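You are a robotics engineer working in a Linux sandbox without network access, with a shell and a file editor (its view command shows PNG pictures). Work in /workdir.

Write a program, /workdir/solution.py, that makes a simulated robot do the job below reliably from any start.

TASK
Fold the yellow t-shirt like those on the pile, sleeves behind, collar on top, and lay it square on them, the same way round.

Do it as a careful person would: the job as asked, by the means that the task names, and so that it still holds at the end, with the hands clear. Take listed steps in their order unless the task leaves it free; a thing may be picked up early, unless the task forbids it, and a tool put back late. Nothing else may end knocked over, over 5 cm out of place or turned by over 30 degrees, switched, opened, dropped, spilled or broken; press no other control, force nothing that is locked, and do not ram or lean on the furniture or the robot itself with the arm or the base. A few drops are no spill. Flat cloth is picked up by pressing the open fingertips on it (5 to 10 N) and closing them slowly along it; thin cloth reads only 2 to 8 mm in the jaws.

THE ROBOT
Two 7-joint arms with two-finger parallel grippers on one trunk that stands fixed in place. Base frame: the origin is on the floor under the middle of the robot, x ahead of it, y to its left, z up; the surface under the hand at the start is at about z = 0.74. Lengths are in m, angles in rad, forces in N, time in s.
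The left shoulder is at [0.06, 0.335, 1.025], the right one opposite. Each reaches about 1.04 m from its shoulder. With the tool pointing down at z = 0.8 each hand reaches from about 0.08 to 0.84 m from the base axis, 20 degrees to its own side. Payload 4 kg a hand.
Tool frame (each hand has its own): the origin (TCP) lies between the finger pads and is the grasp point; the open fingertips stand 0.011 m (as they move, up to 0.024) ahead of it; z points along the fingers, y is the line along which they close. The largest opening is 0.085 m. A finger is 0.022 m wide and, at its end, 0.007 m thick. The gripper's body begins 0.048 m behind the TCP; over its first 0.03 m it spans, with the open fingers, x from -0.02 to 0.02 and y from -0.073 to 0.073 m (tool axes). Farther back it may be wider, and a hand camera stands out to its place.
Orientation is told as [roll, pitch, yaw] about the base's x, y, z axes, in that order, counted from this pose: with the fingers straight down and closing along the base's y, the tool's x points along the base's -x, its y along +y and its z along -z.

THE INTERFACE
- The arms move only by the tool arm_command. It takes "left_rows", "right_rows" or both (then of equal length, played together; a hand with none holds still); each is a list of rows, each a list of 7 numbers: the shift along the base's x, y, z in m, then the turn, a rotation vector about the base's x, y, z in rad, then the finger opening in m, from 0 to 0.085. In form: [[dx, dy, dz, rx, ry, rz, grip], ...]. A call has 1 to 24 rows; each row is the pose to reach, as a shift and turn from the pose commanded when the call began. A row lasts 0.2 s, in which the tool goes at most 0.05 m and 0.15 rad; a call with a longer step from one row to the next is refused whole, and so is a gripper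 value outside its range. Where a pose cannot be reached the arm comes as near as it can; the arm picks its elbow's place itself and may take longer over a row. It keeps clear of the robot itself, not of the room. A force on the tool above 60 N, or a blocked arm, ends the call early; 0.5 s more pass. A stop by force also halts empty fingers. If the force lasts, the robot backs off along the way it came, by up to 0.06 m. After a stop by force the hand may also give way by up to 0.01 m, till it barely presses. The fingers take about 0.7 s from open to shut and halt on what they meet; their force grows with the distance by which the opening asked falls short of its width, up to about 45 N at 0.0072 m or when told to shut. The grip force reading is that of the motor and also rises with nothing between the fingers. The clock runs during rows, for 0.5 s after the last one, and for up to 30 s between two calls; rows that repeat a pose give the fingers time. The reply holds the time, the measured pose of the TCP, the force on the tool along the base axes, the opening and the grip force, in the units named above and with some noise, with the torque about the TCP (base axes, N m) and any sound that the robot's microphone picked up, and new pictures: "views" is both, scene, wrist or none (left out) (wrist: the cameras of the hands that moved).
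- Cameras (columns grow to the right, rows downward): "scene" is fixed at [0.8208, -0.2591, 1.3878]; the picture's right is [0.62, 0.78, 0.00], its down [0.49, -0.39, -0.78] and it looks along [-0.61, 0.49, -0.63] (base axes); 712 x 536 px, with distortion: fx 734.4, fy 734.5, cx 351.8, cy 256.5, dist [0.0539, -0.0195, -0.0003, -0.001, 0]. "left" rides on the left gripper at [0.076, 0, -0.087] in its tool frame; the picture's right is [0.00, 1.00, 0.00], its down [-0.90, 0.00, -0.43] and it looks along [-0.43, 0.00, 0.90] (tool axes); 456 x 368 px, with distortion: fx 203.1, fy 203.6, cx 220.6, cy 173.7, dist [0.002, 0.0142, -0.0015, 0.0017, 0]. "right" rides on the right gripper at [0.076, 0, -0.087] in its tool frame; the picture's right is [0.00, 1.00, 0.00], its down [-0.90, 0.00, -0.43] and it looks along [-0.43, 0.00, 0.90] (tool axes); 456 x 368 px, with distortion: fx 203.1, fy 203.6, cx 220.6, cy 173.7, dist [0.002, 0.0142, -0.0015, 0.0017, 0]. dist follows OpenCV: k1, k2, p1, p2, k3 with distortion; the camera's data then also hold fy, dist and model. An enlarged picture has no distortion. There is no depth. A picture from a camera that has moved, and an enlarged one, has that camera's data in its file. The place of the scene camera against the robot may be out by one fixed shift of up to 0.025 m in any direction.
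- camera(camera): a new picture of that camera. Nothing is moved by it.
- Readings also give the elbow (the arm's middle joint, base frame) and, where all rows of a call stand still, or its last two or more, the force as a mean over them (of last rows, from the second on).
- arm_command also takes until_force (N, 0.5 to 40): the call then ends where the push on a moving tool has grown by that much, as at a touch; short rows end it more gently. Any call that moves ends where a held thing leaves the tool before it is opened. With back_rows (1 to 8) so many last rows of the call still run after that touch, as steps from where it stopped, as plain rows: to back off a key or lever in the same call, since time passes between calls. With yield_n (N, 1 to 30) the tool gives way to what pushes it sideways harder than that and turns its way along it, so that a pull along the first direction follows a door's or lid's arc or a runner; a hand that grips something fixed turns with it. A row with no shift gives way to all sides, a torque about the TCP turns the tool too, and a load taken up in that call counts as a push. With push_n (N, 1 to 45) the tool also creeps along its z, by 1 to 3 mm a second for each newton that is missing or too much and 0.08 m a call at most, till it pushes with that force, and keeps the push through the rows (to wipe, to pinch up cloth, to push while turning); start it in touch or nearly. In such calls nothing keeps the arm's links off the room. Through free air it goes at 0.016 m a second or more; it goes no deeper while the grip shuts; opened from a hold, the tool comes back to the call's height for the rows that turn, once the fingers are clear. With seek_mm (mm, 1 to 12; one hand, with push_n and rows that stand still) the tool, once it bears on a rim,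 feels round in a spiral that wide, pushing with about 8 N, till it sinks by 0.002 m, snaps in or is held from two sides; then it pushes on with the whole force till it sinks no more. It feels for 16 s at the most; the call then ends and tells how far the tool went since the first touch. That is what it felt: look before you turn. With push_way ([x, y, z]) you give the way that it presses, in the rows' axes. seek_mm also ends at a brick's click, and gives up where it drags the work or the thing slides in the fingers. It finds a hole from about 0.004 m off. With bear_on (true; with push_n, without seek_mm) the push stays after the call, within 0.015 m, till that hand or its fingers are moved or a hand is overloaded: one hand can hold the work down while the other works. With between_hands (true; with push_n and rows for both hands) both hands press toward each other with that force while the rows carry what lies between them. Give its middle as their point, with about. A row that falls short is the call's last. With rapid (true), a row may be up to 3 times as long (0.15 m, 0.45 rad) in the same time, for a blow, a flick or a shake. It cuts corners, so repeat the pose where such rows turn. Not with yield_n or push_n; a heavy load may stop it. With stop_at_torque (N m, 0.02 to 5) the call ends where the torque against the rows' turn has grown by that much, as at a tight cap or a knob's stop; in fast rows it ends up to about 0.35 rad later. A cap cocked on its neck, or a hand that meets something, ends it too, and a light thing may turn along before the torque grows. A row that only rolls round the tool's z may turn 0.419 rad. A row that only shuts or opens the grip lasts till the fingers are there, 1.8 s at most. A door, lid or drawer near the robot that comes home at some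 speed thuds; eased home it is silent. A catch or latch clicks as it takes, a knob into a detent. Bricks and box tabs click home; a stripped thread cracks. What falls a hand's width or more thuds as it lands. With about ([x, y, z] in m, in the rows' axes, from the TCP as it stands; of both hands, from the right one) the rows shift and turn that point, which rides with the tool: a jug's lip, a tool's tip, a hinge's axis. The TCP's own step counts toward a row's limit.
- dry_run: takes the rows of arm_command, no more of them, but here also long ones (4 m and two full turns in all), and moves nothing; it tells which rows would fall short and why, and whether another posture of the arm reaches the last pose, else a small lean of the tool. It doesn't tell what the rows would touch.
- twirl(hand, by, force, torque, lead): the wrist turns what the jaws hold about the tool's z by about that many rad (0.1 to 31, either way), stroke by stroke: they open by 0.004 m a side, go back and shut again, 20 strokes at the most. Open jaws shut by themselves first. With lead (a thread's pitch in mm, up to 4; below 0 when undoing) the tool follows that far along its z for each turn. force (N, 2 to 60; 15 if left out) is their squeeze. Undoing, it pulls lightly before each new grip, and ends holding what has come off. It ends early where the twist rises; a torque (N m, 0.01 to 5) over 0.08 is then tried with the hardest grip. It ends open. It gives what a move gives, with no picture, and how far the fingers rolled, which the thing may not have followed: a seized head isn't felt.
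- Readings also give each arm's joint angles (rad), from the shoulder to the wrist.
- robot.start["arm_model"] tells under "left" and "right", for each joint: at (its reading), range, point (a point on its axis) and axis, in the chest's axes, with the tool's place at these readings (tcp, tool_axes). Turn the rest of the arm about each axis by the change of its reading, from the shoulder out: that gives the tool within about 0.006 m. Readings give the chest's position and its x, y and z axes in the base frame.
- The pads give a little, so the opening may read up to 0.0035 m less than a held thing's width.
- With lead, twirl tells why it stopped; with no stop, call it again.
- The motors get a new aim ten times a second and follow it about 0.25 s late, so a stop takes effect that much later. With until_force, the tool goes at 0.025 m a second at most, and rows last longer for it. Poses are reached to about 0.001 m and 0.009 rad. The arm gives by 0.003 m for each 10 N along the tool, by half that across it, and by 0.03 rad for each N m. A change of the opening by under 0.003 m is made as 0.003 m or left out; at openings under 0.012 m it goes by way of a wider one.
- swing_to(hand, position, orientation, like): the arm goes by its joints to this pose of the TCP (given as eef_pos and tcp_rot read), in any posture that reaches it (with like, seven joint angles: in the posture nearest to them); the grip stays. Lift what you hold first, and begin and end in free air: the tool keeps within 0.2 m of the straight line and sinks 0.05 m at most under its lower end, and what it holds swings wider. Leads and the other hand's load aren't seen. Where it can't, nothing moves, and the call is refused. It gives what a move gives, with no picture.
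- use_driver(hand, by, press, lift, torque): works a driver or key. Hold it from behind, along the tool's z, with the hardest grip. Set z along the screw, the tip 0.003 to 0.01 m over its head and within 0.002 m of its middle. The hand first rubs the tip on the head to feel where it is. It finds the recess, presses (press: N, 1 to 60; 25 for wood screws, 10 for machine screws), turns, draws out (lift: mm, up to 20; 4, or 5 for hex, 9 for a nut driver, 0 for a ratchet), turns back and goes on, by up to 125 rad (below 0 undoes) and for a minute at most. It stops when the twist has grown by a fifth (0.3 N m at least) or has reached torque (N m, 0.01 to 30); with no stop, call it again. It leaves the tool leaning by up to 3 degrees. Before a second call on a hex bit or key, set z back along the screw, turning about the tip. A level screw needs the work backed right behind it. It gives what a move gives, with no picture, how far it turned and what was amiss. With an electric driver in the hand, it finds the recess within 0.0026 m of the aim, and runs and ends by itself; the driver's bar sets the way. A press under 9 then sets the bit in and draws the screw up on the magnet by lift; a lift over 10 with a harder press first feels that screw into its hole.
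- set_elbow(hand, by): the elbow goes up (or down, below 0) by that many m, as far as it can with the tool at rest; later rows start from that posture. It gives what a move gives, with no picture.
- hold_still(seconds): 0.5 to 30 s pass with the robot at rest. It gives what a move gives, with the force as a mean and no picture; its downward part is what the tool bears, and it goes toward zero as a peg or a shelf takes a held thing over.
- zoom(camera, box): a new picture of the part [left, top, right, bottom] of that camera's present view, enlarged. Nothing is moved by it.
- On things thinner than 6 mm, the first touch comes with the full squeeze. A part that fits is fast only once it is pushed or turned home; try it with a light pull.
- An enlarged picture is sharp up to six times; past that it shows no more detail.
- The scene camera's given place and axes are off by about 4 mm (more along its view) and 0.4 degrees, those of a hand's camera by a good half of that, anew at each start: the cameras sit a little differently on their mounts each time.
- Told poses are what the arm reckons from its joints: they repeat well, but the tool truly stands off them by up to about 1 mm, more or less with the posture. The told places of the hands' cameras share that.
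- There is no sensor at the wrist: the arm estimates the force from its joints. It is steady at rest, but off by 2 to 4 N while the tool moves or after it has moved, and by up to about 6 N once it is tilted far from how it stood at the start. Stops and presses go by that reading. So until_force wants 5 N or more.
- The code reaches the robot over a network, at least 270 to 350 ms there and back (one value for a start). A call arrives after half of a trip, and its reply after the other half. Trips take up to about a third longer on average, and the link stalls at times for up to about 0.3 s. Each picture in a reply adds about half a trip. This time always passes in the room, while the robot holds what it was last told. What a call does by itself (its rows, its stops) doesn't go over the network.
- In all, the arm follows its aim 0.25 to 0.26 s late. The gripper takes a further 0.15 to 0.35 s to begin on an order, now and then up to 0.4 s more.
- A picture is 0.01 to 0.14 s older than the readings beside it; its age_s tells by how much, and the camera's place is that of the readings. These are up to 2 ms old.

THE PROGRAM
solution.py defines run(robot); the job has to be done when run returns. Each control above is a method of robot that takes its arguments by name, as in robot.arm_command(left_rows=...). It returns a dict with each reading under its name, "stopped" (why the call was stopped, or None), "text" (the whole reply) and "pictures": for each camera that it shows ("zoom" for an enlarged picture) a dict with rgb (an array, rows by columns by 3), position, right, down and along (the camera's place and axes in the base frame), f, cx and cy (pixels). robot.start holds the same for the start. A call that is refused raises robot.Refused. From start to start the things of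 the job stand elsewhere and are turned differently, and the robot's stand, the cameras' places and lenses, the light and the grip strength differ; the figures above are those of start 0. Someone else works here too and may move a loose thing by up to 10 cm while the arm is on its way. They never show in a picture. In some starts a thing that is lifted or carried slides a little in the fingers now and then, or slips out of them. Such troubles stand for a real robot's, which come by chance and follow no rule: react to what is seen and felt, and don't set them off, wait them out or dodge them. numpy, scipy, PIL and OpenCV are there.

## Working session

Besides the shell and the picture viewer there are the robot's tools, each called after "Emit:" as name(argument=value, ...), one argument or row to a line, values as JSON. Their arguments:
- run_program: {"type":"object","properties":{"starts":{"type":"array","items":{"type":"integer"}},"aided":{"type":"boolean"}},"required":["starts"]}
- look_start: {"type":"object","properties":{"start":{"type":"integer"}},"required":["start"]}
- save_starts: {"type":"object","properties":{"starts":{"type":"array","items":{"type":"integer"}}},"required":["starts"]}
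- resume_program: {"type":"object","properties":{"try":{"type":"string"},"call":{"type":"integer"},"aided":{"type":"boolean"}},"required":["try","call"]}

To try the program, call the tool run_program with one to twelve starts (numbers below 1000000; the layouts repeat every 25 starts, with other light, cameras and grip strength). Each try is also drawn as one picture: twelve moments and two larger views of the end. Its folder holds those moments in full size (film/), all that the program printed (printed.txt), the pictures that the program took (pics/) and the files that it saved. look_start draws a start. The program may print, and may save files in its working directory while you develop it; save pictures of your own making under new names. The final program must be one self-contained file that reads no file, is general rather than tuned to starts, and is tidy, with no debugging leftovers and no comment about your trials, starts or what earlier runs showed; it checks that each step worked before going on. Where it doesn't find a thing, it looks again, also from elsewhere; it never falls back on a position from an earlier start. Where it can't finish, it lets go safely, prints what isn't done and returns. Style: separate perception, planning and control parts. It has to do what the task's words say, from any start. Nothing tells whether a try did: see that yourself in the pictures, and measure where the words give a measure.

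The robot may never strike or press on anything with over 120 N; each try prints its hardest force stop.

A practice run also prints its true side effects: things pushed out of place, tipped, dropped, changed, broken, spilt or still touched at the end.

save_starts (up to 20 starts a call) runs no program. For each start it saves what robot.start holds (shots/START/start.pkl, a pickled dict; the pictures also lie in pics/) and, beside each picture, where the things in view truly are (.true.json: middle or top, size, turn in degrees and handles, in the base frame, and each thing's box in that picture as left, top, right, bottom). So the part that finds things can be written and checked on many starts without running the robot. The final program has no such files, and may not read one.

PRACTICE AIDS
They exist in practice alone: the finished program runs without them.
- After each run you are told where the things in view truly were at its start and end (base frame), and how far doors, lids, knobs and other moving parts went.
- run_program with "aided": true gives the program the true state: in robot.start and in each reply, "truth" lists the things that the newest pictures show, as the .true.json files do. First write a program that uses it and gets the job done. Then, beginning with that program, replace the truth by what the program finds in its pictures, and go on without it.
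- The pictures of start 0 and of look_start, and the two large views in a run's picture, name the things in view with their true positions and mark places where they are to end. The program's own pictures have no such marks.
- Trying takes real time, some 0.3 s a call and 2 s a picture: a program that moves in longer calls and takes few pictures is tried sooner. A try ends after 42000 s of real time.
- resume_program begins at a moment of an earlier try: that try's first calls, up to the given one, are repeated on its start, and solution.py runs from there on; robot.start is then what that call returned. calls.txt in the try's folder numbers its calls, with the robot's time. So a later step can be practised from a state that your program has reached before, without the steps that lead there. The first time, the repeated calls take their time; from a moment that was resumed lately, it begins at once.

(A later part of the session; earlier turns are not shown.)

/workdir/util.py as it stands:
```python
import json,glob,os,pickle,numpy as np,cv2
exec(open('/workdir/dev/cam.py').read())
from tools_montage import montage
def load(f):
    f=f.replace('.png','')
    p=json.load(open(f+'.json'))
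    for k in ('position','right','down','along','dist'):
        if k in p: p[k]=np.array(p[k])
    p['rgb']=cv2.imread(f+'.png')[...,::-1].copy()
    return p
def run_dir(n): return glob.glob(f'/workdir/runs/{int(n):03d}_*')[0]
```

```bash
cd /workdir; cat lg.py ca.py gv.py sv.py cg.py | head -200; python ca.py 25; ls runs/025_start804; ls pics tmp | head -50
```

```text
"""lg.py run start [from-stage] [n]: compact log"""
import sys,re
t=open(f'runs/{int(sys.argv[1]):03d}_start{sys.argv[2]}/log.txt').read()
if len(sys.argv)>3: t=t[t.index('## stage '+sys.argv[3]):]
out=[];last={}
for l in t.split('\n'):
    if re.match(r'\d+ \[.*(camera|zoom)',l) or l.startswith('   T') or not l.strip(' !'): continue
    m=re.match(r'(\d+) \[(\d+)s (\S+)\] (\w+) (.*)',l)
    if m: hands=[h for h in 'lr' if {'l':'left','r':'right'}[h] in m[5]]; out.append(f"{m[1]} t{m[3]} "+(m[4] if m[4]!='arm_command' else 'n'+re.search(r': (\d+)',m[5])[1])); continue
    m=re.match(r'   ([lr]) \[(.*?)\] \[(.*?)\] F\[(.*?)\] o(\S+) (\S+) q(.*)',l)
    if m:
        if m[1] in hands:
            p=[round(float(x),3) for x in m[2].split(',')]; r=[int(x) for x in m[3].split(',')]
            out[-1]+=f" {m[1].upper()}{p[0]},{p[1]},{p[2]} {(r[2]+360)%360-180}/{r[1]} F{','.join(str(round(float(x))) for x in m[4].split(','))} o{float(m[5])*1000:.1f}"+(' q'+m[7].replace(' ','') if 'q' in sys.argv[5:] else '')
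        continue
    out.append(l.strip()[:230].replace('np.float64',''))
print('\n'.join(out[:int(sys.argv[4]) if len(sys.argv)>4 else 999]))
"""carry pinches: angles, place against the true hem, and where the hem corner ended"""
import glob,pickle,ast,sys,numpy as np,solution as S
for r in sys.argv[1:]:
  for d in sorted(glob.glob(f'runs/{int(r):03d}_*')):
    try: t=open(d+'/log.txt').read(); calls=pickle.load(open(d+'/calls.pkl','rb'))
    except Exception: continue
    if '## stage folded' not in t: continue
    js=[i for i,c in enumerate(calls) if c[4]=='folded' and c[0]=='camera']
    tt=t[t.rindex('## stage folded'):]
    l=[l for l in tt.split('\n') if l.startswith('## grips')]
    if not l or not js: continue
    G=np.array(ast.literal_eval('['+l[0][9:].replace('] [','],[')+']'))
    if len(G)!=2: continue
    j=js[-1]; sh=lambda c:([t for t in c[2].get('truth') or [] if t['name']=='yellow t-shirt'] or [None])[0]
    T=sh(calls[j])
    k=next((i for i in range(j,len(calls)) if calls[i][0]=='arm_command' and calls[i][2]['left_opening']<.02 and calls[i][2]['right_opening']<.02),None)
    if k is None: continue
    E=next((sh(c) for c in calls[k:] if c[0]=='camera' and sh(c)),None)
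    if not E: continue
    C=np.array(T['own_corners'][:2]); o=np.argsort(-C[:,1]); N=np.array(E['neck'][:2]); M=np.array(E['centre'][:2]); ax=S.unit(N-M)
    line=d[5:8]+':%3s'%d.split('start')[1]
    for i,h in enumerate(S.HANDS):
        g=G[i]; c=S.fingertips(g)[:2]; e=np.array(E['own_corners'][o[i]])
        back=(N-e[:2])@ax
        line+=f" | {h[0]} turn {g[3]:4.0f} tilt {S.tilt_of(g):3.0f} bite {g[6]*1000:2.0f} in {(C[o[i],0]-c[0])*1000:3.0f} F {calls[k-1][2][h+'_wrist_force'][2]:4.1f}>{calls[k][2][h+'_wrist_force'][2]:4.1f} o {calls[k][2][h+'_opening']*1000:3.1f}>{calls[k+1][2][h+'_opening']*1000:3.1f} back {back*1000:3.0f}{'*' if back>.06 else ' '}"
    print(line)
"""gv.py run stage px cols half out starts...: last look of a stage for each start"""
from sv import *
r,st,px,cols,half,out=sys.argv[1:7]
ims=[];lab=[]
for name in st.split(','):
  for s in sys.argv[7:] or [d.split('start')[1] for d in sorted(glob.glob(f'runs/{int(r):03d}_*'))]:
    L=[x for x in looks(f'runs/{int(r):03d}_start{s}') if x[0]==name and any('scene' not in f for f in x[1])]
    ims.append(tile(name,L[-1][1],int(px),float(half) or None) if L else np.zeros((int(px),int(px),3),'u1')); lab.append(f'{s} {name}')
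h=min(min(i.shape[:2]) for i in ims); montage([i[:h,:h].copy() for i in ims],int(cols),f'tmp/{out}.png',1.0,lab)
"""sv.py run stages(comma) [starts] [--res r] [--cols n]: top views of the looks of those stages"""
import sys,re
from util import *
def looks(d):
    calls=pickle.load(open(d+'/calls.pkl','rb'))
    fs=sorted(glob.glob(d+'/pics/*.png')); fs=[f for f in fs if not os.path.basename(f).startswith('000')]
    fs=fs[-sum(c[0] in('camera','zoom') for c in calls):]
    out=[];k=0;prev=False
    for c in calls:
        pic=c[0] in('camera','zoom')
        if pic:
            f=fs[k];k+=1
            if not prev or out[-1][0]!=c[4]: out.append([c[4],[]])
            out[-1][1].append(f)
        prev=pic
    return out
def yel(rgb):
    rgb=rgb.astype('f4'); return (np.minimum(rgb[..., 0], rgb[..., 1]) - rgb[..., 2]) / (rgb.max(-1) + 10)>0.25
def merged(files,x0,x1,y0,y1,res,z):
    im=None
    for f in files:
        p=load(f); o=ortho(p,x0,x1,y0,y1,res,z)
        if im is None: im=o
        else:
            m=cv2.erode((o.max(-1)>70).astype('u1'),np.ones((5,5)))>0; im[m]=o[m]
    return im[...,::-1].copy()
def tile(stage,files,res,half=None):
    files=[f for f in files if 'scene' not in f]
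    raw=[f for f in files if 'zoom' not in f]; zo=[f for f in files if 'zoom' in f]
    z=0.785 if len(raw)==1 else 0.746
    p=[load(f) for f in raw]; c=np.mean([q['position'] for q in p],0)[:2]
    m=yel(merged(raw,c[0]-0.4,c[0]+0.4,c[1]-0.3,c[1]+0.3,0.004,z)[...,::-1]).astype('u1')
    n,l,st,cen=cv2.connectedComponentsWithStats(m)
    if n>1:
        k=1+np.argmax(st[1:,4]); c=np.array([c[0]+0.4-(st[k,1]+st[k,3]/2)*0.004,c[1]+0.3-(st[k,0]+st[k,2]/2)*0.004])
    h=half or (0.27 if stage.split()[0] in('opened','spread','freed','side','strip','heap') else 0.19)
    return merged(raw[::-1]+zo[::-1],c[0]-h,c[0]+h,c[1]-h,c[1]+h,2*h/res,z)
if __name__=='__main__':
    a=sys.argv[1:]; opt=lambda k,v:(lambda i:(a.pop(i),float(a.pop(i)))[1])(a.index(k)) if k in a else v
    px=opt('--px',300); cols=int(opt('--cols',6)); half=opt('--half',None)
    ims=[];lab=[]
    for d in sorted(glob.glob(f'runs/{int(a[0]):03d}_*'),key=lambda d:(a.index(d.split('start')[1],2) if d.split('start')[1] in a[2:] else int(d.split('start')[1]))):
        s=d.split('start')[1]
        if len(a)>2 and s not in a[2:]: continue
        for stage,files in looks(d):
            if any(re.fullmatch(w,stage) for w in a[1].split(',')) and any('scene' not in f for f in files):
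                ims.append(tile(stage,files,px,half)); lab.append(f'{s} {stage}')
    montage(ims,min(cols,len(ims)),'tmp/a.png',1.0,lab)
"""carry: the far end of the packet with the grips and the true hem corners drawn"""
from sv import *
import solution as S, sys, ast
ims=[];lab=[]
for a in sys.argv[1:]:
    d=glob.glob(f'runs/*_start{a}')[-1]
    L=looks(d); N=[l[0] for l in L]; k=max(i for i,n in enumerate(N) if n=='folded')
    t=open(d+'/log.txt').read(); t=t[t.rindex('## stage folded'):]
    l=next(l for l in t.split('\n') if l.startswith('## grips')); G=np.array(ast.literal_eval('['+l[9:].replace('] [','],[')+']'))
    calls=pickle.load(open(d+'/calls.pkl','rb'))
    j=max(i for i,c in enumerate(calls) if c[4]=='folded' and c[0]=='camera')
    T=[t for t in calls[j][2]['truth'] if t['name']=='yellow t-shirt'][0]
    sh=next(c for c in calls[j:] if c[0]=='arm_command' and c[4]=='hover' and c[2]['left_opening']<.02 and c[2]['right_opening']<.02)[2]
    m=np.mean([S.fingertips(g)[:2] for g in G],0); r=0.0005
    F=L[k][1]; raw=[f for f in F if 'zoom' not in f]; zo=[f for f in F if 'zoom' in f]
    halves=[merged([raw[i],zo[i],zo[2+i]],m[0]-.08,m[0]+.05,m[1]-.14,m[1]+.14,r,.752) for i in (0,1)]
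    w=halves[0].shape[1]//2; im=np.hstack([halves[0][:,:w],halves[1][:,w:]])
    P=lambda p:(int((m[1]+.14-p[1])/r),int((m[0]+.05-p[0])/r))
    for g in G:
        w=S.direction(g[3]); n=S.across(w); c=S.fingertips(g)[:2]
        for s in(-1,1): cv2.line(im,P(c+s*n*g[6]/2-w*.011),P(c+s*n*g[6]/2+w*.011),(0,0,255),2)
    for c in T['own_corners'][:2]: cv2.circle(im,P(c),4,(255,0,0),-1)
    ims.append(im); lab.append(f"{a} o {sh['left_opening']*1000:.1f} {sh['right_opening']*1000:.1f}")
montage(ims,3,'tmp/a.png',1.0,lab)
025:804 | l turn  -32 tilt  48 bite 50 in  10 F  7.5> 7.0 o 3.5>3.5 back  18  | r turn   55 tilt  48 bite 50 in   5 F  8.4>11.0 o 4.0>4.0 back  20 
025:814 | l turn  -72 tilt  48 bite 50 in  14 F  4.2> 5.8 o 4.0>4.0 back -19  | r turn   65 tilt  45 bite 50 in  10 F  6.8> 8.8 o 3.2>2.9 back -24 
025:817 | l turn  -71 tilt  48 bite 50 in   4 F  6.5> 8.5 o 3.6>3.6 back  20  | r turn   69 tilt  45 bite 50 in   9 F  6.3> 8.2 o 4.0>3.6 back   1 
calls.pkl
calls.txt
film.png
log.txt
printed.txt
solution.py
pics:

tmp:
a.png
b.png
calls.pkl
hp.py
hp2.py
log.txt
m_left.png
m_right.png
m_scene.png
mock0.txt
mock1.txt
mock10.txt
mock12.txt
mock13.txt
mock14.txt
mock16.txt
mock17.txt
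mock18.txt
mock19.txt
mock2.txt
mock21.txt
mock23.txt
mock24.txt
mock3.txt
mock4.txt
mock5.txt
mock6.txt
mock8.txt
mock9.txt
pl.py
t1.py
t2.py
```

```bash
cd /workdir; for s in 804 814 817 823 800 806; do echo == $s; cat runs/025_start$s/printed.txt | head -20; done; python lg.py 25 817 folded 60; python -c "
from PIL import Image
print(Image.open('runs/025_start804/film.png').size)"
```

```text
== 804
fl -0.036 0.001; fl -0.022 0.001; packet 0.234 0.204 0.86 0.015 2.206 [0.06, -0.007]; laid [0.0, -0.005] 4.0 0.022; packet 0.225 0.213 0.859 0.019 2.224 [0.061, -0.005]; == 814
fl -0.032 0.001; fl -0.030 0.044; fl -0.030 0.007; packet 0.222 0.218 0.889 0.007 1.287 [0.053, -0.016]; laid [-0.003, 0.065] -3.0 0.149; packet 0.23 0.321 0.732 0.025 0.169 [0.049, -0.026]; fault it is not of the size of the pile; == 817
fl -0.030 0.002; fl -0.028 0.004; packet 0.231 0.209 0.911 0.013 1.243 [0.059, -0.003]; laid [-0.03, 0.031] -6.0 0.08; packet 0.299 0.259 0.687 0.021 0.296 [0.096, -0.045]; fault it is not of the size of the pile; == 823
fl -0.051 0.003; Attempt 1 failed: the left side is not folded straight.
== 800
Not done: the shirt is not spread out, as the tries are used up.
== 806
Not done: the shirt is not spread out, as the tries are used up.
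## stage folded
106 t229.8 n12 L0.611,0.168,1.239 1/19 F0,-1,1 o85.2 R0.612,-0.173,1.239 0/20 F-2,1,-1 o84.8
## cut 0
## collar 1.243 [-0.057, -0.003]
## packet 0.231 0.209 0.911 0.013 1.243 [0.059, -0.003]
## stage pile
113 t235.6 n8 L0.415,0.42,1.169 0/12 F-1,-2,1 o85.2 R0.486,-0.496,1.139 -9/24 F1,3,3 o84.8
## stage hover
## grips [0.809, 0.087, 0.763, -71.047, 15.59, -45.398, 0.05] [0.808, -0.094, 0.763, 68.953, 16.161, 41.998, 0.05]
116 t241.4 n13 L0.81,0.086,0.864 -71/48 F-1,-1,1 o49.6 R0.808,-0.094,0.864 69/45 F2,2,1 o50.4
## moved 0 247
## moved 0 289
119 t244.9 n5 L0.808,0.087,0.764 -71/48 F0,1,4 o49.6 R0.808,-0.094,0.766 69/45 F1,3,3 o50.4
## press {'left': 2.2, 'right': 1.8}
120 t246.0 n1 L0.809,0.087,0.763 -71/48 F-1,1,6 o50.0 R0.808,-0.094,0.765 69/45 F0,2,6 o50.8
## press {'left': 5.2, 'right': 5.5}
121 t248.0 n1 L0.807,0.084,0.765 -71/49 F-4,-1,8 o3.6 R0.808,-0.09,0.768 69/46 F-1,5,8 o4.0
122 t250.4 n4 L0.727,0.087,0.897 -71/48 F0,-1,1 o3.6 R0.725,-0.101,0.896 69/45 F1,1,1 o3.6
## stage lifted
125 t257.7 n24 L0.421,-0.487,1.005 -43/52 F-1,-1,0 o3.6 R0.498,-0.648,1.01 100/34 F1,3,-1 o3.2
126 t261.1 n9 L0.608,-0.398,0.812 -44/48 F-1,-2,2 o3.6 R0.684,-0.558,0.815 103/36 F0,2,-1 o3.2
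127 t263.7 n5 L0.611,-0.4,0.815 -44/48 F-1,-1,0 o3.6 R0.688,-0.542,0.815 96/10 F1,0,-1 o3.2
128 t269.3 n17 L0.626,-0.363,0.924 -44/48 F0,0,1 o35.6 R0.724,-0.562,0.925 58/37 F3,3,2 o35.2
## stage laid
129 t274.1 n19 L0.414,0.421,1.169 0/12 F-2,-1,2 o82.8 R0.486,-0.496,1.137 -10/24 F1,1,0 o85.2
131 t276.2 n3 L0.417,0.42,1.169 0/12 F-2,-1,1 o82.8 R0.449,-0.482,1.269 -9/24 F2,3,0 o85.2
## laid [-0.03, 0.031] -6.0 0.08
## packet 0.299 0.259 0.687 0.021 0.296 [0.096, -0.045]
## fault it is not of the size of the pile
(1280, 1000)
```

View /workdir/runs/025_start804/film.png

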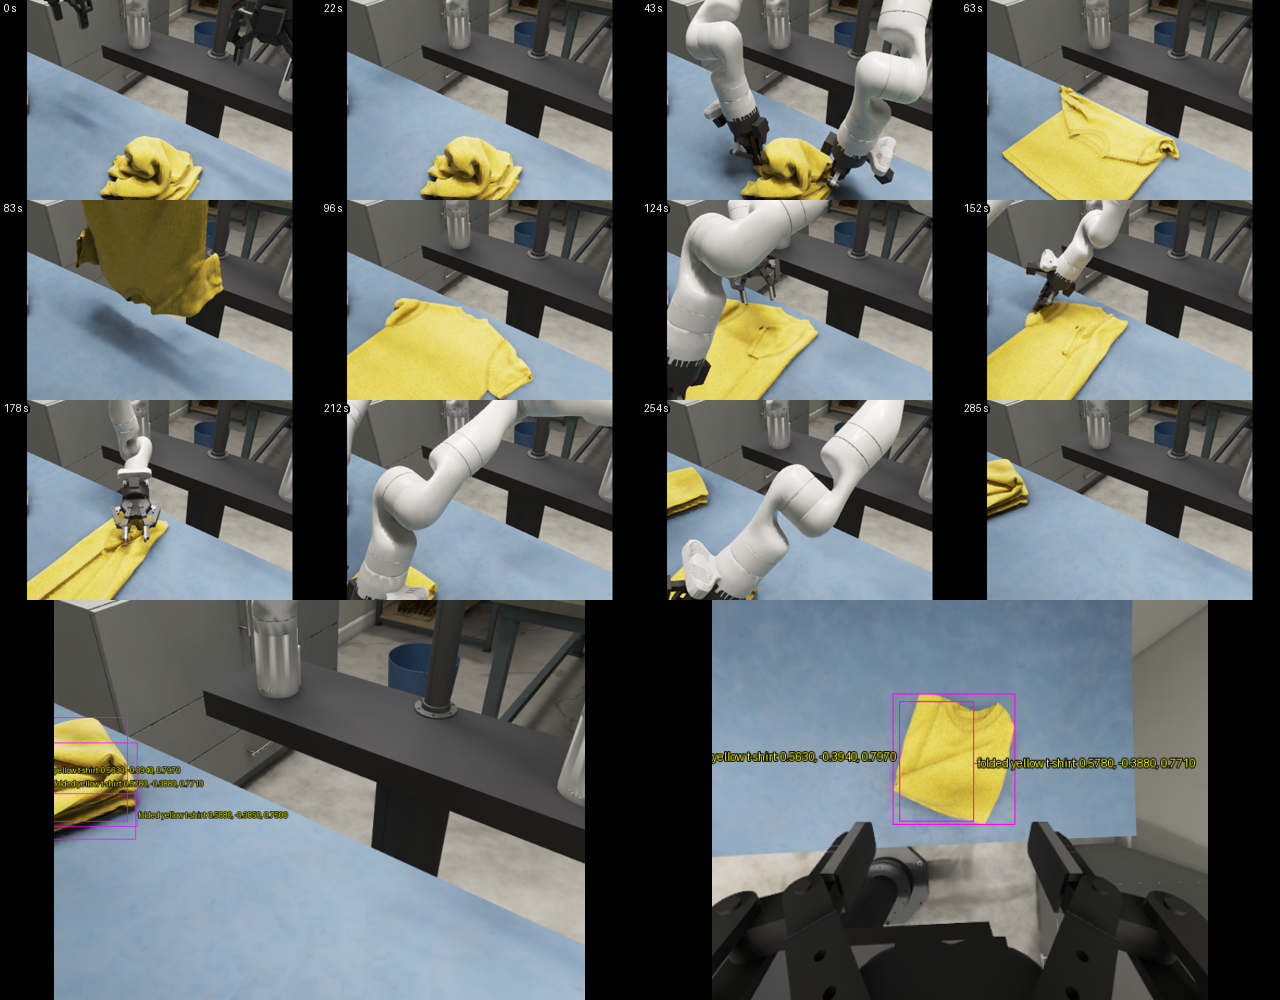

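View /workdir/runs/025_start817/film.png

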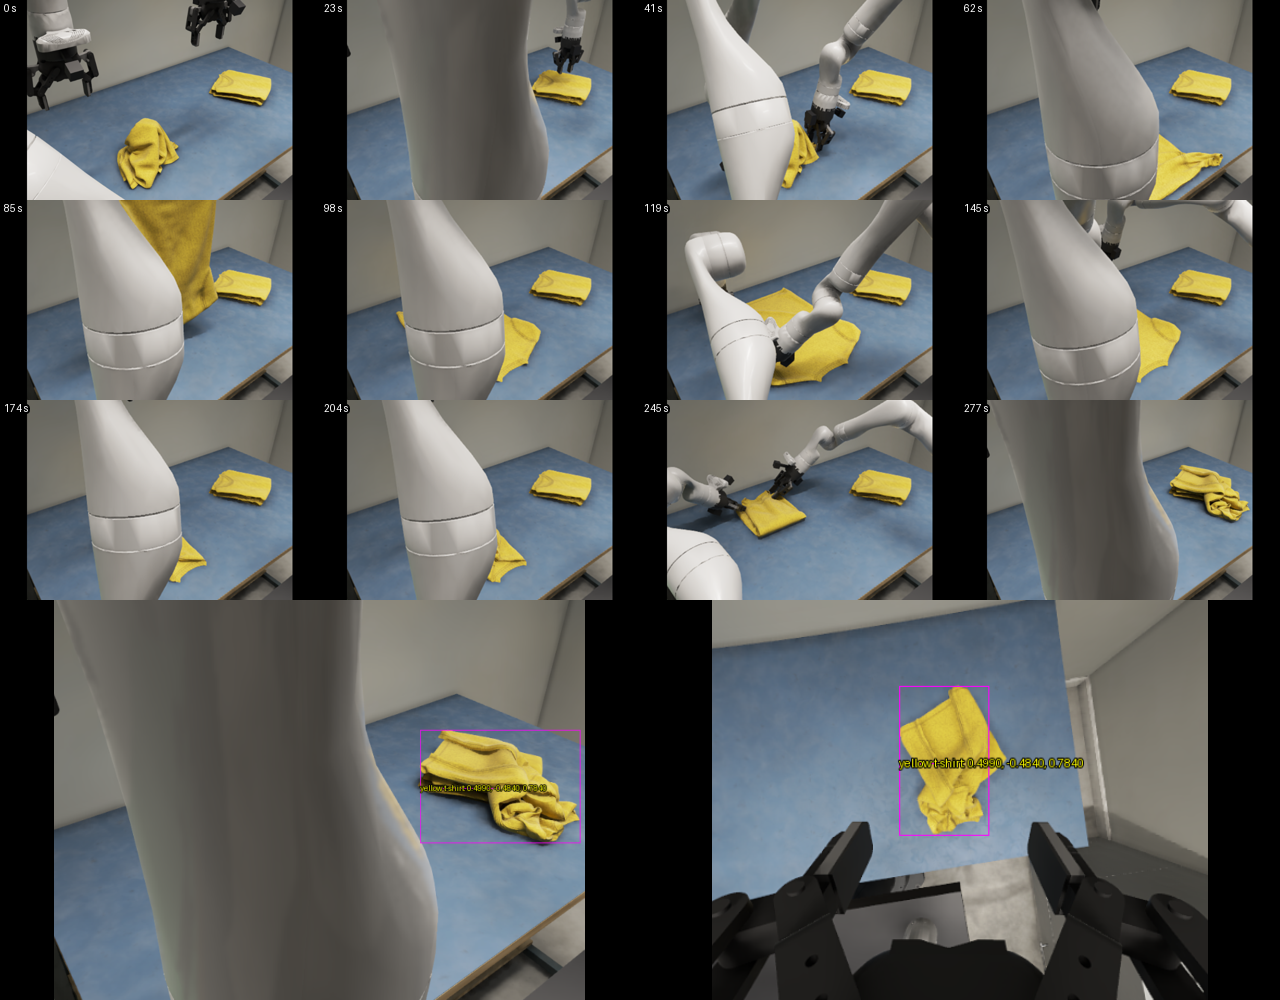

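```bash
cd /workdir; python - <<'E'
import pickle
for s in (804,817,814):
    calls=pickle.load(open(f'runs/025_start{s}/calls.pkl','rb'))
    print('==',s)
    last=None
    for c in calls:
        if c[0]=='camera' and c[4] in('strip2','folded','lifted','laid','hover'):
            for t in c[2].get('truth') or []:
                if t['name']=='yellow t-shirt' and (c[4],)!=last:
                    print(c[4],{k:v for k,v in t.items() if k not in('name','box','boxes')}); last=(c[4],)
E
python ca.py 23 24
```

```text
== 804
hover {'centre': [0.604, 0.136, 0.775], 'corners': [[0.492, 0.183, 0.744], [0.6, 0.022, 0.751], [0.705, 0.065, 0.741], [0.629, 0.225, 0.747]], 'top_z': 0.871, 'own_corners': [[0.526, 0.153, 0.742], [0.604, 0.16, 0.742], [0.606, 0.035, 0.741], [0.555, 0.216, 0.743]], 'lies_open': 0.18, 'neck': [0.688, 0.071, 0.742]}
strip2 {'centre': [0.644, -0.001, 0.748], 'corners': [[0.428, 0.07, 0.748], [0.427, -0.08, 0.742], [0.894, -0.106, 0.75], [0.898, 0.102, 0.75]], 'top_z': 0.785, 'own_corners': [[0.899, 0.046, 0.756], [0.895, -0.048, 0.763], [0.514, 0.016, 0.781], [0.528, -0.029, 0.748]], 'lies_open': 0.5, 'neck': [0.425, 0.0, 0.749]}
hover {'centre': [0.644, -0.001, 0.748], 'corners': [[0.428, 0.07, 0.748], [0.427, -0.08, 0.742], [0.894, -0.106, 0.75], [0.898, 0.102, 0.75]], 'top_z': 0.785, 'own_corners': [[0.899, 0.046, 0.756], [0.895, -0.048, 0.763], [0.514, 0.016, 0.781], [0.528, -0.029, 0.748]], 'lies_open': 0.5, 'neck': [0.425, 0.0, 0.749]}
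folded {'centre': [0.784, -0.001, 0.754], 'corners': [[0.677, 0.089, 0.752], [0.685, -0.1, 0.769], [0.891, -0.106, 0.744], [0.891, 0.108, 0.744]], 'top_z': 0.779, 'own_corners': [[0.895, 0.048, 0.75], [0.895, -0.038, 0.755], [0.772, -0.04, 0.749], [0.806, -0.028, 0.765]], 'lies_open': 0.27, 'neck': [0.899, 0.011, 0.747]}
hover {'centre': [0.784, -0.001, 0.754], 'corners': [[0.677, 0.089, 0.752], [0.685, -0.1, 0.769], [0.891, -0.106, 0.744], [0.891, 0.108, 0.744]], 'top_z': 0.779, 'own_corners': [[0.895, 0.048, 0.75], [0.895, -0.038, 0.755], [0.772, -0.04, 0.749], [0.806, -0.028, 0.765]], 'lies_open': 0.27, 'neck': [0.899, 0.011, 0.747]}
lifted {'centre': [0.76, -0.01, 0.798], 'corners': [[0.663, 0.077, 0.767], [0.682, -0.111, 0.757], [0.823, -0.083, 0.845], [0.846, 0.062, 0.863]], 'top_z': 0.899, 'own_corners': [[0.829, 0.067, 0.858], [0.829, -0.058, 0.864], [0.769, -0.047, 0.772], [0.768, -0.046, 0.807]], 'lies_open': 0.19, 'neck': [0.848, -0.009, 0.861]}
laid {'centre': [0.563, -0.394, 0.797], 'corners': [[0.439, -0.443, 0.797], [0.659, -0.509, 0.788], [0.706, -0.326, 0.793], [0.518, -0.27, 0.811]], 'top_z': 0.84, 'own_corners': [[0.699, -0.378, 0.79], [0.646, -0.466, 0.789], [0.529, -0.429, 0.791], [0.547, -0.428, 0.811]], 'lies_open': 0.26, 'neck': [0.67, -0.43, 0.79]}
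== 817
hover {'centre': [0.479, 0.072, 0.775], 'corners': [[0.379, 0.14, 0.744], [0.452, -0.039, 0.751], [0.563, -0.019, 0.741], [0.522, 0.154, 0.747]], 'top_z': 0.871, 'own_corners': [[0.406, 0.104, 0.742], [0.484, 0.095, 0.742], [0.46, -0.028, 0.741], [0.447, 0.16, 0.743]], 'lies_open': 0.18, 'neck': [0.548, -0.009, 0.742]}
strip2 {'centre': [0.575, 0.0, 0.748], 'corners': [[0.34, -0.061, 0.742], [0.822, -0.115, 0.749], [0.83, 0.089, 0.754], [0.353, 0.068, 0.744]], 'top_z': 0.782, 'own_corners': [[0.824, 0.035, 0.752], [0.826, -0.049, 0.759], [0.46, -0.024, 0.77], [0.489, 0.046, 0.762]], 'lies_open': 0.5, 'neck': [0.355, -0.005, 0.742]}
hover {'centre': [0.575, 0.0, 0.748], 'corners': [[0.34, -0.061, 0.742], [0.822, -0.115, 0.749], [0.83, 0.089, 0.754], [0.353, 0.068, 0.744]], 'top_z': 0.782, 'own_corners': [[0.824, 0.035, 0.752], [0.826, -0.049, 0.759], [0.46, -0.024, 0.77], [0.489, 0.046, 0.762]], 'lies_open': 0.5, 'neck': [0.355, -0.005, 0.742]}
folded {'centre': [0.703, -0.005, 0.755], 'corners': [[0.598, -0.103, 0.757], [0.818, -0.114, 0.742], [0.821, 0.096, 0.752], [0.602, 0.096, 0.763]], 'top_z': 0.781, 'own_corners': [[0.818, 0.038, 0.749], [0.822, -0.049, 0.751], [0.667, -0.033, 0.745], [0.661, 0.03, 0.755]], 'lies_open': 0.27, 'neck': [0.827, -0.011, 0.75]}
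hover {'centre': [0.703, -0.005, 0.755], 'corners': [[0.598, -0.103, 0.757], [0.818, -0.114, 0.742], [0.821, 0.096, 0.752], [0.602, 0.096, 0.763]], 'top_z': 0.781, 'own_corners': [[0.818, 0.038, 0.749], [0.822, -0.049, 0.751], [0.667, -0.033, 0.745], [0.661, 0.03, 0.755]], 'lies_open': 0.27, 'neck': [0.827, -0.011, 0.75]}
lifted {'centre': [0.68, -0.003, 0.8], 'corners': [[0.606, -0.101, 0.746], [0.728, -0.114, 0.882], [0.737, 0.088, 0.883], [0.602, 0.101, 0.753]], 'top_z': 0.918, 'own_corners': [[0.744, 0.038, 0.886], [0.745, -0.059, 0.884], [0.679, -0.032, 0.759], [0.665, 0.036, 0.759]], 'lies_open': 0.18, 'neck': [0.754, -0.017, 0.884]}
laid {'centre': [0.499, -0.484, 0.784], 'corners': [[0.346, -0.415, 0.76], [0.356, -0.546, 0.742], [0.723, -0.568, 0.778], [0.642, -0.378, 0.792]], 'top_z': 0.832, 'own_corners': [[0.654, -0.419, 0.792], [0.721, -0.527, 0.79], [0.454, -0.488, 0.808], [0.438, -0.417, 0.769]], 'lies_open': 0.35, 'neck': [0.36, -0.489, 0.742]}
== 814
hover {'centre': [0.45, 0.037, 0.775], 'corners': [[0.324, 0.056, 0.743], [0.508, -0.061, 0.751], [0.574, 0.031, 0.741], [0.435, 0.128, 0.752]], 'top_z': 0.871, 'own_corners': [[0.375, 0.01, 0.742], [0.438, 0.058, 0.742], [0.506, -0.047, 0.741], [0.366, 0.08, 0.743]], 'lies_open': 0.18, 'neck': [0.556, 0.028, 0.742]}
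strip2 {'centre': [0.575, -0.004, 0.749], 'corners': [[0.342, -0.048, 0.742], [0.815, -0.129, 0.746], [0.828, 0.077, 0.754], [0.363, 0.082, 0.743]], 'top_z': 0.783, 'own_corners': [[0.826, 0.037, 0.758], [0.794, -0.126, 0.755], [0.48, -0.025, 0.761], [0.479, 0.034, 0.773]], 'lies_open': 0.48, 'neck': [0.359, 0.008, 0.742]}
hover {'centre': [0.575, -0.004, 0.749], 'corners': [[0.342, -0.048, 0.742], [0.815, -0.129, 0.746], [0.828, 0.077, 0.754], [0.363, 0.082, 0.743]], 'top_z': 0.783, 'own_corners': [[0.826, 0.037, 0.758], [0.794, -0.126, 0.755], [0.48, -0.025, 0.761], [0.479, 0.034, 0.773]], 'lies_open': 0.48, 'neck': [0.359, 0.008, 0.742]}
folded {'centre': [0.7, -0.023, 0.756], 'corners': [[0.605, -0.117, 0.762], [0.819, -0.139, 0.752], [0.832, 0.089, 0.742], [0.61, 0.079, 0.759]], 'top_z': 0.787, 'own_corners': [[0.833, 0.029, 0.746], [0.818, -0.108, 0.756], [0.638, -0.051, 0.749], [0.67, 0.014, 0.753]], 'lies_open': 0.28, 'neck': [0.807, -0.032, 0.746]}
hover {'centre': [0.7, -0.023, 0.756], 'corners': [[0.605, -0.117, 0.762], [0.819, -0.139, 0.752], [0.832, 0.089, 0.742], [0.61, 0.079, 0.759]], 'top_z': 0.787, 'own_corners': [[0.833, 0.029, 0.746], [0.818, -0.108, 0.756], [0.638, -0.051, 0.749], [0.67, 0.014, 0.753]], 'lies_open': 0.28, 'neck': [0.807, -0.032, 0.746]}
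lifted {'centre': [0.683, -0.02, 0.787], 'corners': [[0.595, -0.111, 0.754], [0.736, -0.125, 0.873], [0.751, 0.079, 0.883], [0.611, 0.085, 0.754]], 'top_z': 0.898, 'own_corners': [[0.748, 0.03, 0.891], [0.725, -0.106, 0.89], [0.648, -0.049, 0.745], [0.673, 0.022, 0.761]], 'lies_open': 0.2, 'neck': [0.717, -0.027, 0.834]}
laid {'centre': [0.327, -0.523, 0.778], 'corners': [[0.22, -0.481, 0.759], [0.433, -0.718, 0.792], [0.459, -0.702, 0.794], [0.348, -0.341, 0.742]], 'top_z': 0.83, 'own_corners': [[0.475, -0.545, 0.792], [0.459, -0.702, 0.794], [0.253, -0.487, 0.789], [0.35, -0.477, 0.762]], 'lies_open': 0.35, 'neck': [0.296, -0.373, 0.745]}
023:603 | l turn  -62 tilt  48 bite 50 in  22 F  6.5> 7.0 o 6.8>4.3 back   5  | r turn   67 tilt  45 bite 50 in  23 F  5.3> 8.7 o 5.0>4.7 back   7 
023:604 | l turn  -39 tilt  48 bite 50 in  21 F 10.0>11.1 o 6.5>5.3 back 108* | r turn   58 tilt  45 bite 50 in  26 F  6.1> 6.8 o 3.7>3.7 back 111*
023:605 | l turn  -42 tilt  48 bite 50 in  45 F  8.1>10.5 o 8.3>7.9 back  18  | r turn   52 tilt  48 bite 50 in  41 F  3.2> 3.8 o 4.3>4.3 back  51 
023:610 | l turn  -71 tilt  48 bite 50 in  12 F  8.6> 8.4 o 9.1>8.3 back  30  | r turn   69 tilt  45 bite 50 in  18 F  9.1> 9.8 o 5.7>5.2 back  24 
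023:614 | l turn  -65 tilt  48 bite 50 in  82 F  5.6> 7.2 o 6.4>5.2 back  34  | r turn   71 tilt  45 bite 50 in   8 F  8.4> 8.6 o 6.4>4.4 back -17 
024:700 | l turn  -68 tilt  48 bite 50 in  14 F  7.6> 9.2 o 4.1>4.1 back   3  | r turn   72 tilt  45 bite 50 in  10 F  6.0> 6.8 o 7.0>5.9 back  18 
024:703 | l turn  -48 tilt  48 bite 50 in  37 F  4.7> 5.8 o 4.4>4.0 back  -5  | r turn   69 tilt  45 bite 50 in  35 F 14.7>18.2 o 6.8>6.4 back  21 
024:704 | l turn  -32 tilt  48 bite 50 in  23 F  4.6> 4.9 o 4.3>4.3 back 227* | r turn   64 tilt  45 bite 50 in  26 F  3.5> 4.6 o 4.3>4.3 back 161*
024:705 | l turn  -31 tilt  48 bite 50 in  16 F  8.6> 9.1 o 6.5>5.9 back  34  | r turn   50 tilt  57 bite 50 in  25 F  6.0> 6.6 o 4.3>4.3 back 176*
024:706 | l turn  -50 tilt  48 bite 50 in  34 F  3.2> 5.6 o 8.9>7.6 back  10  | r turn   64 tilt  45 bite 50 in  29 F 10.8>11.2 o 7.6>7.6 back 171*
024:708 | l turn  -69 tilt  48 bite 50 in   3 F  3.8> 6.6 o 3.8>3.8 back  13  | r turn   69 tilt  45 bite 50 in   8 F  7.9> 8.5 o 4.9>4.6 back  14 
024:710 | l turn  -70 tilt  48 bite 50 in   9 F  9.7> 9.9 o 5.3>4.8 back  19  | r turn   70 tilt  45 bite 50 in   4 F  5.5> 6.9 o 4.8>4.4 back  49 
024:714 | l turn  -65 tilt  48 bite 50 in  11 F  5.8> 5.8 o 4.7>4.5 back  11  | r turn   72 tilt  45 bite 50 in  15 F  6.3> 7.0 o 6.5>5.3 back  14 
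024:717 | l turn  -68 tilt  48 bite 50 in  14 F  5.3> 4.0 o 3.6>3.6 back  -3  | r turn   72 tilt  45 bite 50 in  14 F  8.2> 8.8 o 7.2>6.4 back  21 
024:721 | l turn  -57 tilt  48 bite 50 in  10 F  4.3> 5.2 o 6.6>3.8 back  15  | r turn   73 tilt  45 bite 50 in  13 F  6.6> 8.2 o 5.9>4.9 back 162*
024:723 | l turn  -66 tilt  48 bite 50 in  24 F 11.7>11.7 o 4.1>3.2 back  11  | r turn   74 tilt  45 bite 50 in   5 F  8.3> 8.2 o 6.5>4.9 back  31 
024:724 | l turn  -46 tilt  48 bite 50 in  20 F  8.9>10.1 o 7.6>7.2 back  22  | r turn   66 tilt  45 bite 50 in  16 F 13.2>13.4 o 6.1>5.1 back 187*
```

```bash
cd /workdir; cat dev/a1.py | head -60; grep -n -i "fold\b\|by_fold\|near edge\|crease" dev/e*.py dev/job.py dev/x1.py | head -40; for r in 005_start0 006_start0 007_start1 008_start1 009_start0 010_start3 013_start0 014_start0 016_start3 018_start0 020_start0 022_start0; do echo "-- $r"; head -c 300 runs/$r/printed.txt; echo; grep -c . runs/$r/calls.txt; done
```

```text
def plan_hung_fold(strip, pile, top):
    """Lift the strip by its shoulders, lay its lower half on the pile from the far edge, and fold the upper half over it."""
    source, target = strip.frame, pile.frame
    u, v = source.local(strip.outline).T
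    places, grips = {}, {}
    for hand, side in SIDE.items():
        off = side * min(0.082, flanks(strip, side)[0] - 0.015)
        places[hand] = np.array([u[abs(v - off) < 0.004].min() + 0.012, off])
        grips[hand] = pinching(hand, source.point(*places[hand]), TABLE_Z, source.heading - 90, V['tilt'] if hand == 'left' else 0, 0.04)
    start = np.mean([place[0] for place in places.values()])
    hang = strip.length - start - 0.01
    hem = V['hem']
    end = 0.119 - start - V['short']

    def both(frame, along, z, step=0.047):
        return {'step': step, **{hand: holding(hand, frame.point(along, places[hand][1] - 0.003 * SIDE[hand]), z,
                                               grip[3] - source.heading + frame.heading, tilt_of(grip)) for hand, grip in grips.items()}}
    high = top + hang + 0.03
    lift = [both(source, start + 0.02, TABLE_Z + 0.045), both(source, start + 0.09, TABLE_Z + 0.13), both(source, start + 0.25, TABLE_Z + 0.38),
            both(source, start + 0.33, high, 0.035)]
    over = [both(target, hem, high, 0.03)]
    land = [both(target, hem - back, top + hang - down, step) for back, down, step in
            ((0.005, 0.0, 0.02), (0.04, 0.025, 0.025), (0.135, 0.095, 0.035), (0.21, 0.155, 0.035))] + [both(target, -0.145, top + 0.2, 0.035)]
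    fold = [both(target, along, top + rise) for along, rise in ((end - 0.143, 0.155), (end - 0.048, 0.065), (end, V['sweep'][0]))]
    return Plan(grips, (lift, over, land, fold), None)


def hung_fold(self, strip):
    self.pat(HANDS, [strip.frame.point(0.13, v) for v in (0.045, -0.045)], TABLE_Z + 0.004)
    for _ in range(3):
        self.bring_pile_in_reach()
        note('stage', 'strip2')
        self.look()
        strip = measure_shirt(self.outline, strip.frame.axis)
        plan = plan_hung_fold(strip, self.pile, self.top)
        if self.take(plan.grips):
            break
    else:
        raise Spoiled('the shoulders could not be taken')
    for name, part in zip(('lift', 'over', 'land', 'fold'), plan.path):
        note('stage', name)
        self.arms.deliver(*part)
        self.arms.photo('scene'); self.arms.photo('right')
    self.arms.let_go(HANDS, V['sweep'][1] * self.pile.frame.axis, 0.0, V['sweep'][2])
    self.laid = True
    note('rename', 'laid')
    self.check_pile()


_half = Job.fold_in_half
Job.fold_in_half = lambda self, strip: hung_fold(self, strip) if V.get('hem') else _half(self, strip)
dev/e8.py:211:#        sleeve  half fold (turn, inset, opening, v)  sweep z  carry (out, opening)
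-- 005_start0
variant 0 False 0.045 drag 0.0
[15s real, 5.0s] rolled stopped=None
    left [0.3961, 0.2328, 1.113] [0.0, 0.0, 180.0] F [0.6, -1.3, 0.9] open 0.0452 0.1 q [1.48, 0.3, 1.61, 1.58, -0.31, 1.57, 0.13]
    right [0.5259, -0.139, 1.0314] [0.0, -0.0, -180.0] F [0.2, 0.4, 0.5] open 0.0452 0.0 q [1.01, 0.7
12
-- 006_start0
0 rule 0 style 0 closing2 0 away 0.045
open 0.57 hem 0.335
open 0.85

31
-- 007_start1
Traceback (most recent call last):
  File "solution.py", line 262, in run
    try: _run(rec)
         ~~~~^^^^^
  File "solution.py", line 207, in run
    t = piles[0]; pc = np.array(t['centre'][:2]); f = direction(t['yaw'] + 90); l = across(f)
        ~~~~~^^^
IndexError: list index out of range


5
-- 008_start1
[ 0.525 -0.693] 1 [True, True, True] [[0.062, 0.023, 1.046], [0.006, 0.002, 1.025]]

14
-- 009_start0
spread 0.467 0.332 folded 0.2 0.284 0.84 offset 0.0

99
-- 010_start3
pile [ 0.493 -0.829] -10; pushed [ 0.531 -0.583] -8; back [ 0.487 -0.823] -11; 
37
-- 013_start0
ion.py", line 93, in top_view
    u, v, hidden = project(picture, np.dstack([grid, np.full(grid.shape[:2], z)]))
                   ~~~~~~~^^^^^^^^^^^^^^^^^^^^^^^^^^^^^^^^^^^^^^^^^^^^^^^^^^^^^^^^
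  File "solution.py", line 78, in project
    d = np.asarray(points, float) - picture['position']
      
2
-- 014_start0
strip 0.21 0.99    ~~~~~~~~~~~~~~~^^^^^^^^^^^^^^^^^^^^^^^^^^^^^^^^^^^^^^^^^^^^^^^^^^^^^^^^^^
  File "solution.py", line 831, in call
    r=getattr(s._r,name)(**k); s.n+=1
           ~~~~~~~~~~~~^^
10
-- 016_start3
top 0.7770 [ 0.49 -0.83] -10 0.224 0.203
turn 12 left hand would fall short: row 9, 10, 11, 12 (row 9: the arm is stretched; short by 0.041 m and 0.035 rad; no clear posture reaches the last pose from here)
right 14 left hand would fall short: row 3, 4 (row 3: the arm would meet the other arm; short
24
-- 018_start0
H -30
-0.48 ....,,    
-0.51 ..,,,     
-0.54 ,,,       
-0.57           
-0.60           
-0.63           
-0.66           

17
-- 020_start0
0 0.22
2.9 (0.001, [13.0, -7.0], [0.6, -0.3, -0.2, 1.4, 0.0, 1.8, -0.3]) (0.001, [13.0, 7.0], [0.6, -0.3, -0.2, 1.4, 0.0, 1.8, -0.3])
2.8 (0.001, [5.0, -1.0], [0.4, 0.2, -0.0, 1.5, 0.0, 1.4, -0.2]) (0.001, [5.0, 1.0], [0.4, 0.2, -0.0, 1.5, 0.0, 1.4, -0.2])
2.0 (0.001, [1.0, -0.0], [0.3, 0.7, 0.0, 0.
6
-- 022_start0
(0.001, [-90.0, 0.0, -30.0], [0.1, 0.6, -0.6, 2.1, -0.4, 0.3, 1.3]) (0.001, [-90.0, 0.0, 0.0], [0.6, 0.4, 0.1, 2.1, -0.1, 0.7, -1.9])
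grip True
(0.001, [-90.0, 24.0, -44.0], [0.1, 0.6, -0.5, 0.6, -0.2, 1.2, 1.2]) (0.001, [-90.0, 33.0, 8.0], [0.3, 0.5, 0.2, 0.7, -0.1, 1.4, -1.7])
H -30 Y -0.1
-0.42 .
36
```

```bash
cd /workdir; grep -n "^def \|^    def \|^[A-Z_]* *=" dev/e5.py dev/e6.py dev/e7.py dev/e8.py dev/job.py | cut -c1-220; cat dev/e6.py | sed -n 1,90p
```

```text
dev/e5.py:3:    def __init__(self, robot):
dev/e5.py:7:    def survey(self):
dev/e5.py:24:    def look(self, label, middle=None, z=0.745, spread=0.17):
dev/e5.py:37:    def take(self, grips, order=None):
dev/e5.py:46:    def park(self, hand):
dev/e5.py:49:    def open_out(self, outline, angle):
dev/e5.py:61:    def spread_by_hem(self, hem, drag):
dev/e5.py:76:    def side_points(self, shirt, side, bias):
dev/e5.py:83:    def fold_over(self, shirt, side, points, order=None):
dev/e5.py:96:    def fold_sides(self, shirt, both, bias):
dev/e5.py:112:    def fold_in_half(self, outline, axis, inset):
dev/e5.py:128:    def look_at_pile(self, label):
dev/e5.py:136:    def carry(self, box, drag, top=0.781):
dev/e5.py:156:    def slide(self, xy, z, shift, lift, turn, spin=0):
dev/e5.py:165:PLAN = {0: (1, 'two'), 4: (0, 'two'), 24: (1, 'two'), 10: (0, 'two'), 23: (0, 'two'), 2: (1, 'two'),
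dev/e5.py:168:def run(robot):
dev/e6.py:3:    def __init__(self, robot):
dev/e6.py:7:    def survey(self):
dev/e6.py:24:    def look_at_pile(self, label):
dev/e6.py:32:    def park(self, hand):
dev/e6.py:36:    def push(self, box, way, travel):
dev/e6.py:58:    def clearance(self):
dev/e6.py:72:def run(robot):
dev/e6.py:75:    def see(label):
dev/e7.py:3:    def __init__(self, robot):
dev/e7.py:7:    def survey(self):
dev/e7.py:24:    def look(self, label, middle=None, z=0.745, spread=0.17):
dev/e7.py:37:    def hover(self, grips, order=None, height=0.10):
dev/e7.py:46:    def take(self, grips, order=None):
dev/e7.py:53:    def parked(self, hand):
dev/e7.py:56:    def open_out(self, outline, angle):
dev/e7.py:78:    def spread_by_hem(self, hem, drag):
dev/e7.py:93:    def fold_over(self, F, side, points, release, order=None):
dev/e7.py:120:    def fold_sides(self, shirt, opening, release, seam):
dev/e7.py:143:    def fold_in_half(self, outline, axis, inset):
dev/e7.py:158:    def look_at_pile(self, label, z=0.777):
dev/e7.py:168:    def slide_pile(self, target, z):
dev/e7.py:184:    def carry(self, box, length, drag, top=0.781):
dev/e7.py:203:PLAN = {0: (.035, 'plain', 0, .012), 24: (.035, 'iron', 0, .012), 23: (.035, 'sweep', 0, .012),
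dev/e7.py:208:def run(robot):
dev/e8.py:3:    def __init__(self, robot):
dev/e8.py:7:    def survey(self):
dev/e8.py:24:    def go(self, poses):
dev/e8.py:29:    def look(self, label, middle=None, z=0.745, spread=0.17):
dev/e8.py:41:    def hover(self, grips, order=None, height=0.10):
dev/e8.py:48:    def take(self, grips, order=None, least=2.5):
dev/e8.py:54:    def parked(self, hand):
dev/e8.py:57:    def open_out(self, outline, angle):
dev/e8.py:79:    def spread_by_hem(self, hem, drag):
dev/e8.py:94:    def fold_over(self, F, side, points, order=None):
dev/e8.py:107:    def fold_sides(self, shirt, reach):
dev/e8.py:123:    def fold_in_half(self, outline, axis, turn, inset, opening, lateral):
dev/e8.py:144:    def sweep(self, box, z):
dev/e8.py:152:    def look_at_pile(self, label, z=0.777):
dev/e8.py:162:    def slide_pile(self, target, z):
dev/e8.py:179:    def carry(self, outline, axis, out, opening, top=0.781):
dev/e8.py:213:PLAN = {0: (0.18, H1, 0, (0.012, 0.06)), 24: (0.18, H2, 0, (-0.006, 0.045)), 23: (0.18, H3, 0.762, (0.012, 0.06)), 5: (0.18, H0, 0.762, (0.004, 0.05)),
dev/e8.py:217:def run(robot):
dev/job.py:3:    def __init__(self, robot):
dev/job.py:7:    def survey(self):
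dev/job.py:24:    def look(self, label, middle=None, z=0.745, spread=0.17):
dev/job.py:37:    def hover(self, grips, order=None, height=0.10):
dev/job.py:46:    def take(self, grips, order=None):
dev/job.py:53:    def parked(self, hand):
dev/job.py:56:    def open_out(self, outline, angle):
dev/job.py:78:    def spread_by_hem(self, hem, drag):
dev/job.py:93:    def fold_over(self, F, side, points, release, order=None):
dev/job.py:120:    def fold_sides(self, shirt, opening, release, seam):
dev/job.py:143:    def fold_in_half(self, outline, axis, inset):
dev/job.py:158:    def look_at_pile(self, label, z=0.777):
dev/job.py:168:    def slide_pile(self, target, z):
dev/job.py:184:    def carry(self, box, length, drag, top=0.781):

class Job:
    def __init__(self, robot):
        self.robot = robot
        self.arms = Arms(robot)

    def survey(self):
        A = self.arms
        views = {'left': viewing('left', [0.5, 0.25], tilt=15), 'right': viewing('right', [0.5, -0.4], tilt=15)}
        for hand in (HANDS if A.pose('right')[1] < -0.2 else HANDS[::-1]):
            A.swing(hand, views[hand])
        pictures = [A.photo(hand) for hand in HANDS]
        self.table = find_table(pictures)
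        found = outlines(cloth_mask(pictures, 0.765))
        boxes = [fit_box(o, (1, 0)) for o in found]
        k = int(np.argmax([b.fill for b in boxes]))
        self.pile = boxes[k]
        self.where = centre(found[1 - k])
        self.y = float(np.clip(0, max(self.pile.frame.origin[1] + 0.42, self.table.left - 0.5), self.table.left - 0.28))
        self.hem_x = max(0.83, self.table.front + 0.52)
        self.near_x = max(self.table.front, 0.235) + 0.07
        note('table', self.table, self.pile.frame.origin, self.pile.frame.heading, self.y)

    def look_at_pile(self, label):
        A = self.arms; F = self.pile.frame
        note('stage', label)
        way = {'right': viewing('right', F.point(-0.08, 0.02), 1.12, 24, F.heading)}
        if not A.move(way): A.move(way)
        picture = A.photo('right'); self.robot.zoom(camera='right', box=[110, 50, 330, 228])
        return min(outlines(cloth_mask([picture], 0.777)), key=lambda o: distance(centre(o), F.origin))

    def park(self, hand):
        self.arms.move({hand: viewing(hand, [0.42, SIDE[hand] * max(0.35, SIDE[hand] * self.y + 0.42)], 1.15)})


    def push(self, box, way, travel):
        A = self.arms; F = box.frame
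        half = abs(way @ F.axis) * 0.122 + abs(way @ F.left) * 0.108
        start, end = F.origin - way * (half + 0.04), F.origin + way * (travel - half - 0.011)
        sign = 1 if abs(wrap(heading(way) - bearing('right', start))) < 90 else -1
        turn = heading(way * sign)
        turn = bearing('right', start) + wrap(turn - bearing('right', start))
        def pose(xy, z):
            tilt = next((k for k in range(6 * sign, 60, 3) if strain('right', at(xy, z + 0.011), turn, k) < 1), 30)
            p = at(xy, z + 0.011 * abs(np.sin(np.radians(tilt)))) - 0.011 * pointing(turn, tilt)
            return {'right': np.array([*p, turn, tilt, 0.085])}
        note('push', start, end, pose(start, 0.746)['right'], pose(end, 0.746)['right'])
        if not A.move(pose(start, 0.92)): A.move(pose(start, 0.92))
        A.move(pose(start, 0.80))
        A.move(pose(start, 0.746), until_force=8)
        A.move(pose(start + way * 0.05, 0.746), until_force=15)
        if not A.state['stopped']:
            A.move(pose((start + end) / 2, 0.746), pose(end, 0.746), step=0.015)
        self.robot.camera(camera='right')
        here = fingertips(A.pose('right'))[:2] - way * 0.02
        A.move(pose(here, 0.75), pose(here, 0.9))

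    def clearance(self):
        A = self.arms
        F = Frame((self.hem_x - 0.48, self.y), (1, 0))
        for same, other in (HANDS, HANDS[::-1]):
            side = SIDE[same]
            sleeve, corner = F.point(0.14, side * 0.23), F.point(0.465, side * 0.16)
            self.park(other); self.park(same)
            for tilt in (30, 45, 54):
                g = {same: pinching(same, corner, TABLE_Z, bearing(same, corner), 0, 0.035), other: pinching(other, sleeve, TABLE_Z, bearing(other, sleeve), tilt, 0.035)}
                ways = [{same: shifted(g[same], [0, 0, 0.1]), other: holding(other, F.point(0.06, -side * 0.12), 0.9, g[other][3], tilt)},
                        {same: shifted(g[same], [0, 0, 0.1]), other: shifted(g[other], [0, 0, 0.08])}, g]
                r = self.robot.dry_run(**{h + '_rows': A.rows(h, [w[h] for w in ways]) for h in HANDS})
                note('dry', same, tilt, g[other], r['text'][-300:])

def run(robot):
    J = Job(robot); A = J.arms
    J.survey()
    def see(label):
        J.pile = fit_box(J.look_at_pile(label), J.pile.frame.axis); F = J.pile.frame
        print(label, F.origin.round(3), round(F.heading), end='; ')
        return F
    P = see('pile')
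    way = -P.axis if P.heading < -20 else P.left
    travel = 0.25 if P.origin[1] < -0.8 else 0.15
    J.push(J.pile, way, travel)
    J.pile = J.pile._replace(frame=Frame(P.origin + way * travel, P.axis))
    Q = see('pushed')
    if distance(Q.origin, P.origin) > 0.03:
        back = -Q.left if P.heading > -20 else Q.axis
        J.push(J.pile, back, (P.origin - Q.origin) @ back)
        J.pile = J.pile._replace(frame=P)
        see('back')
    J.clearance()
```

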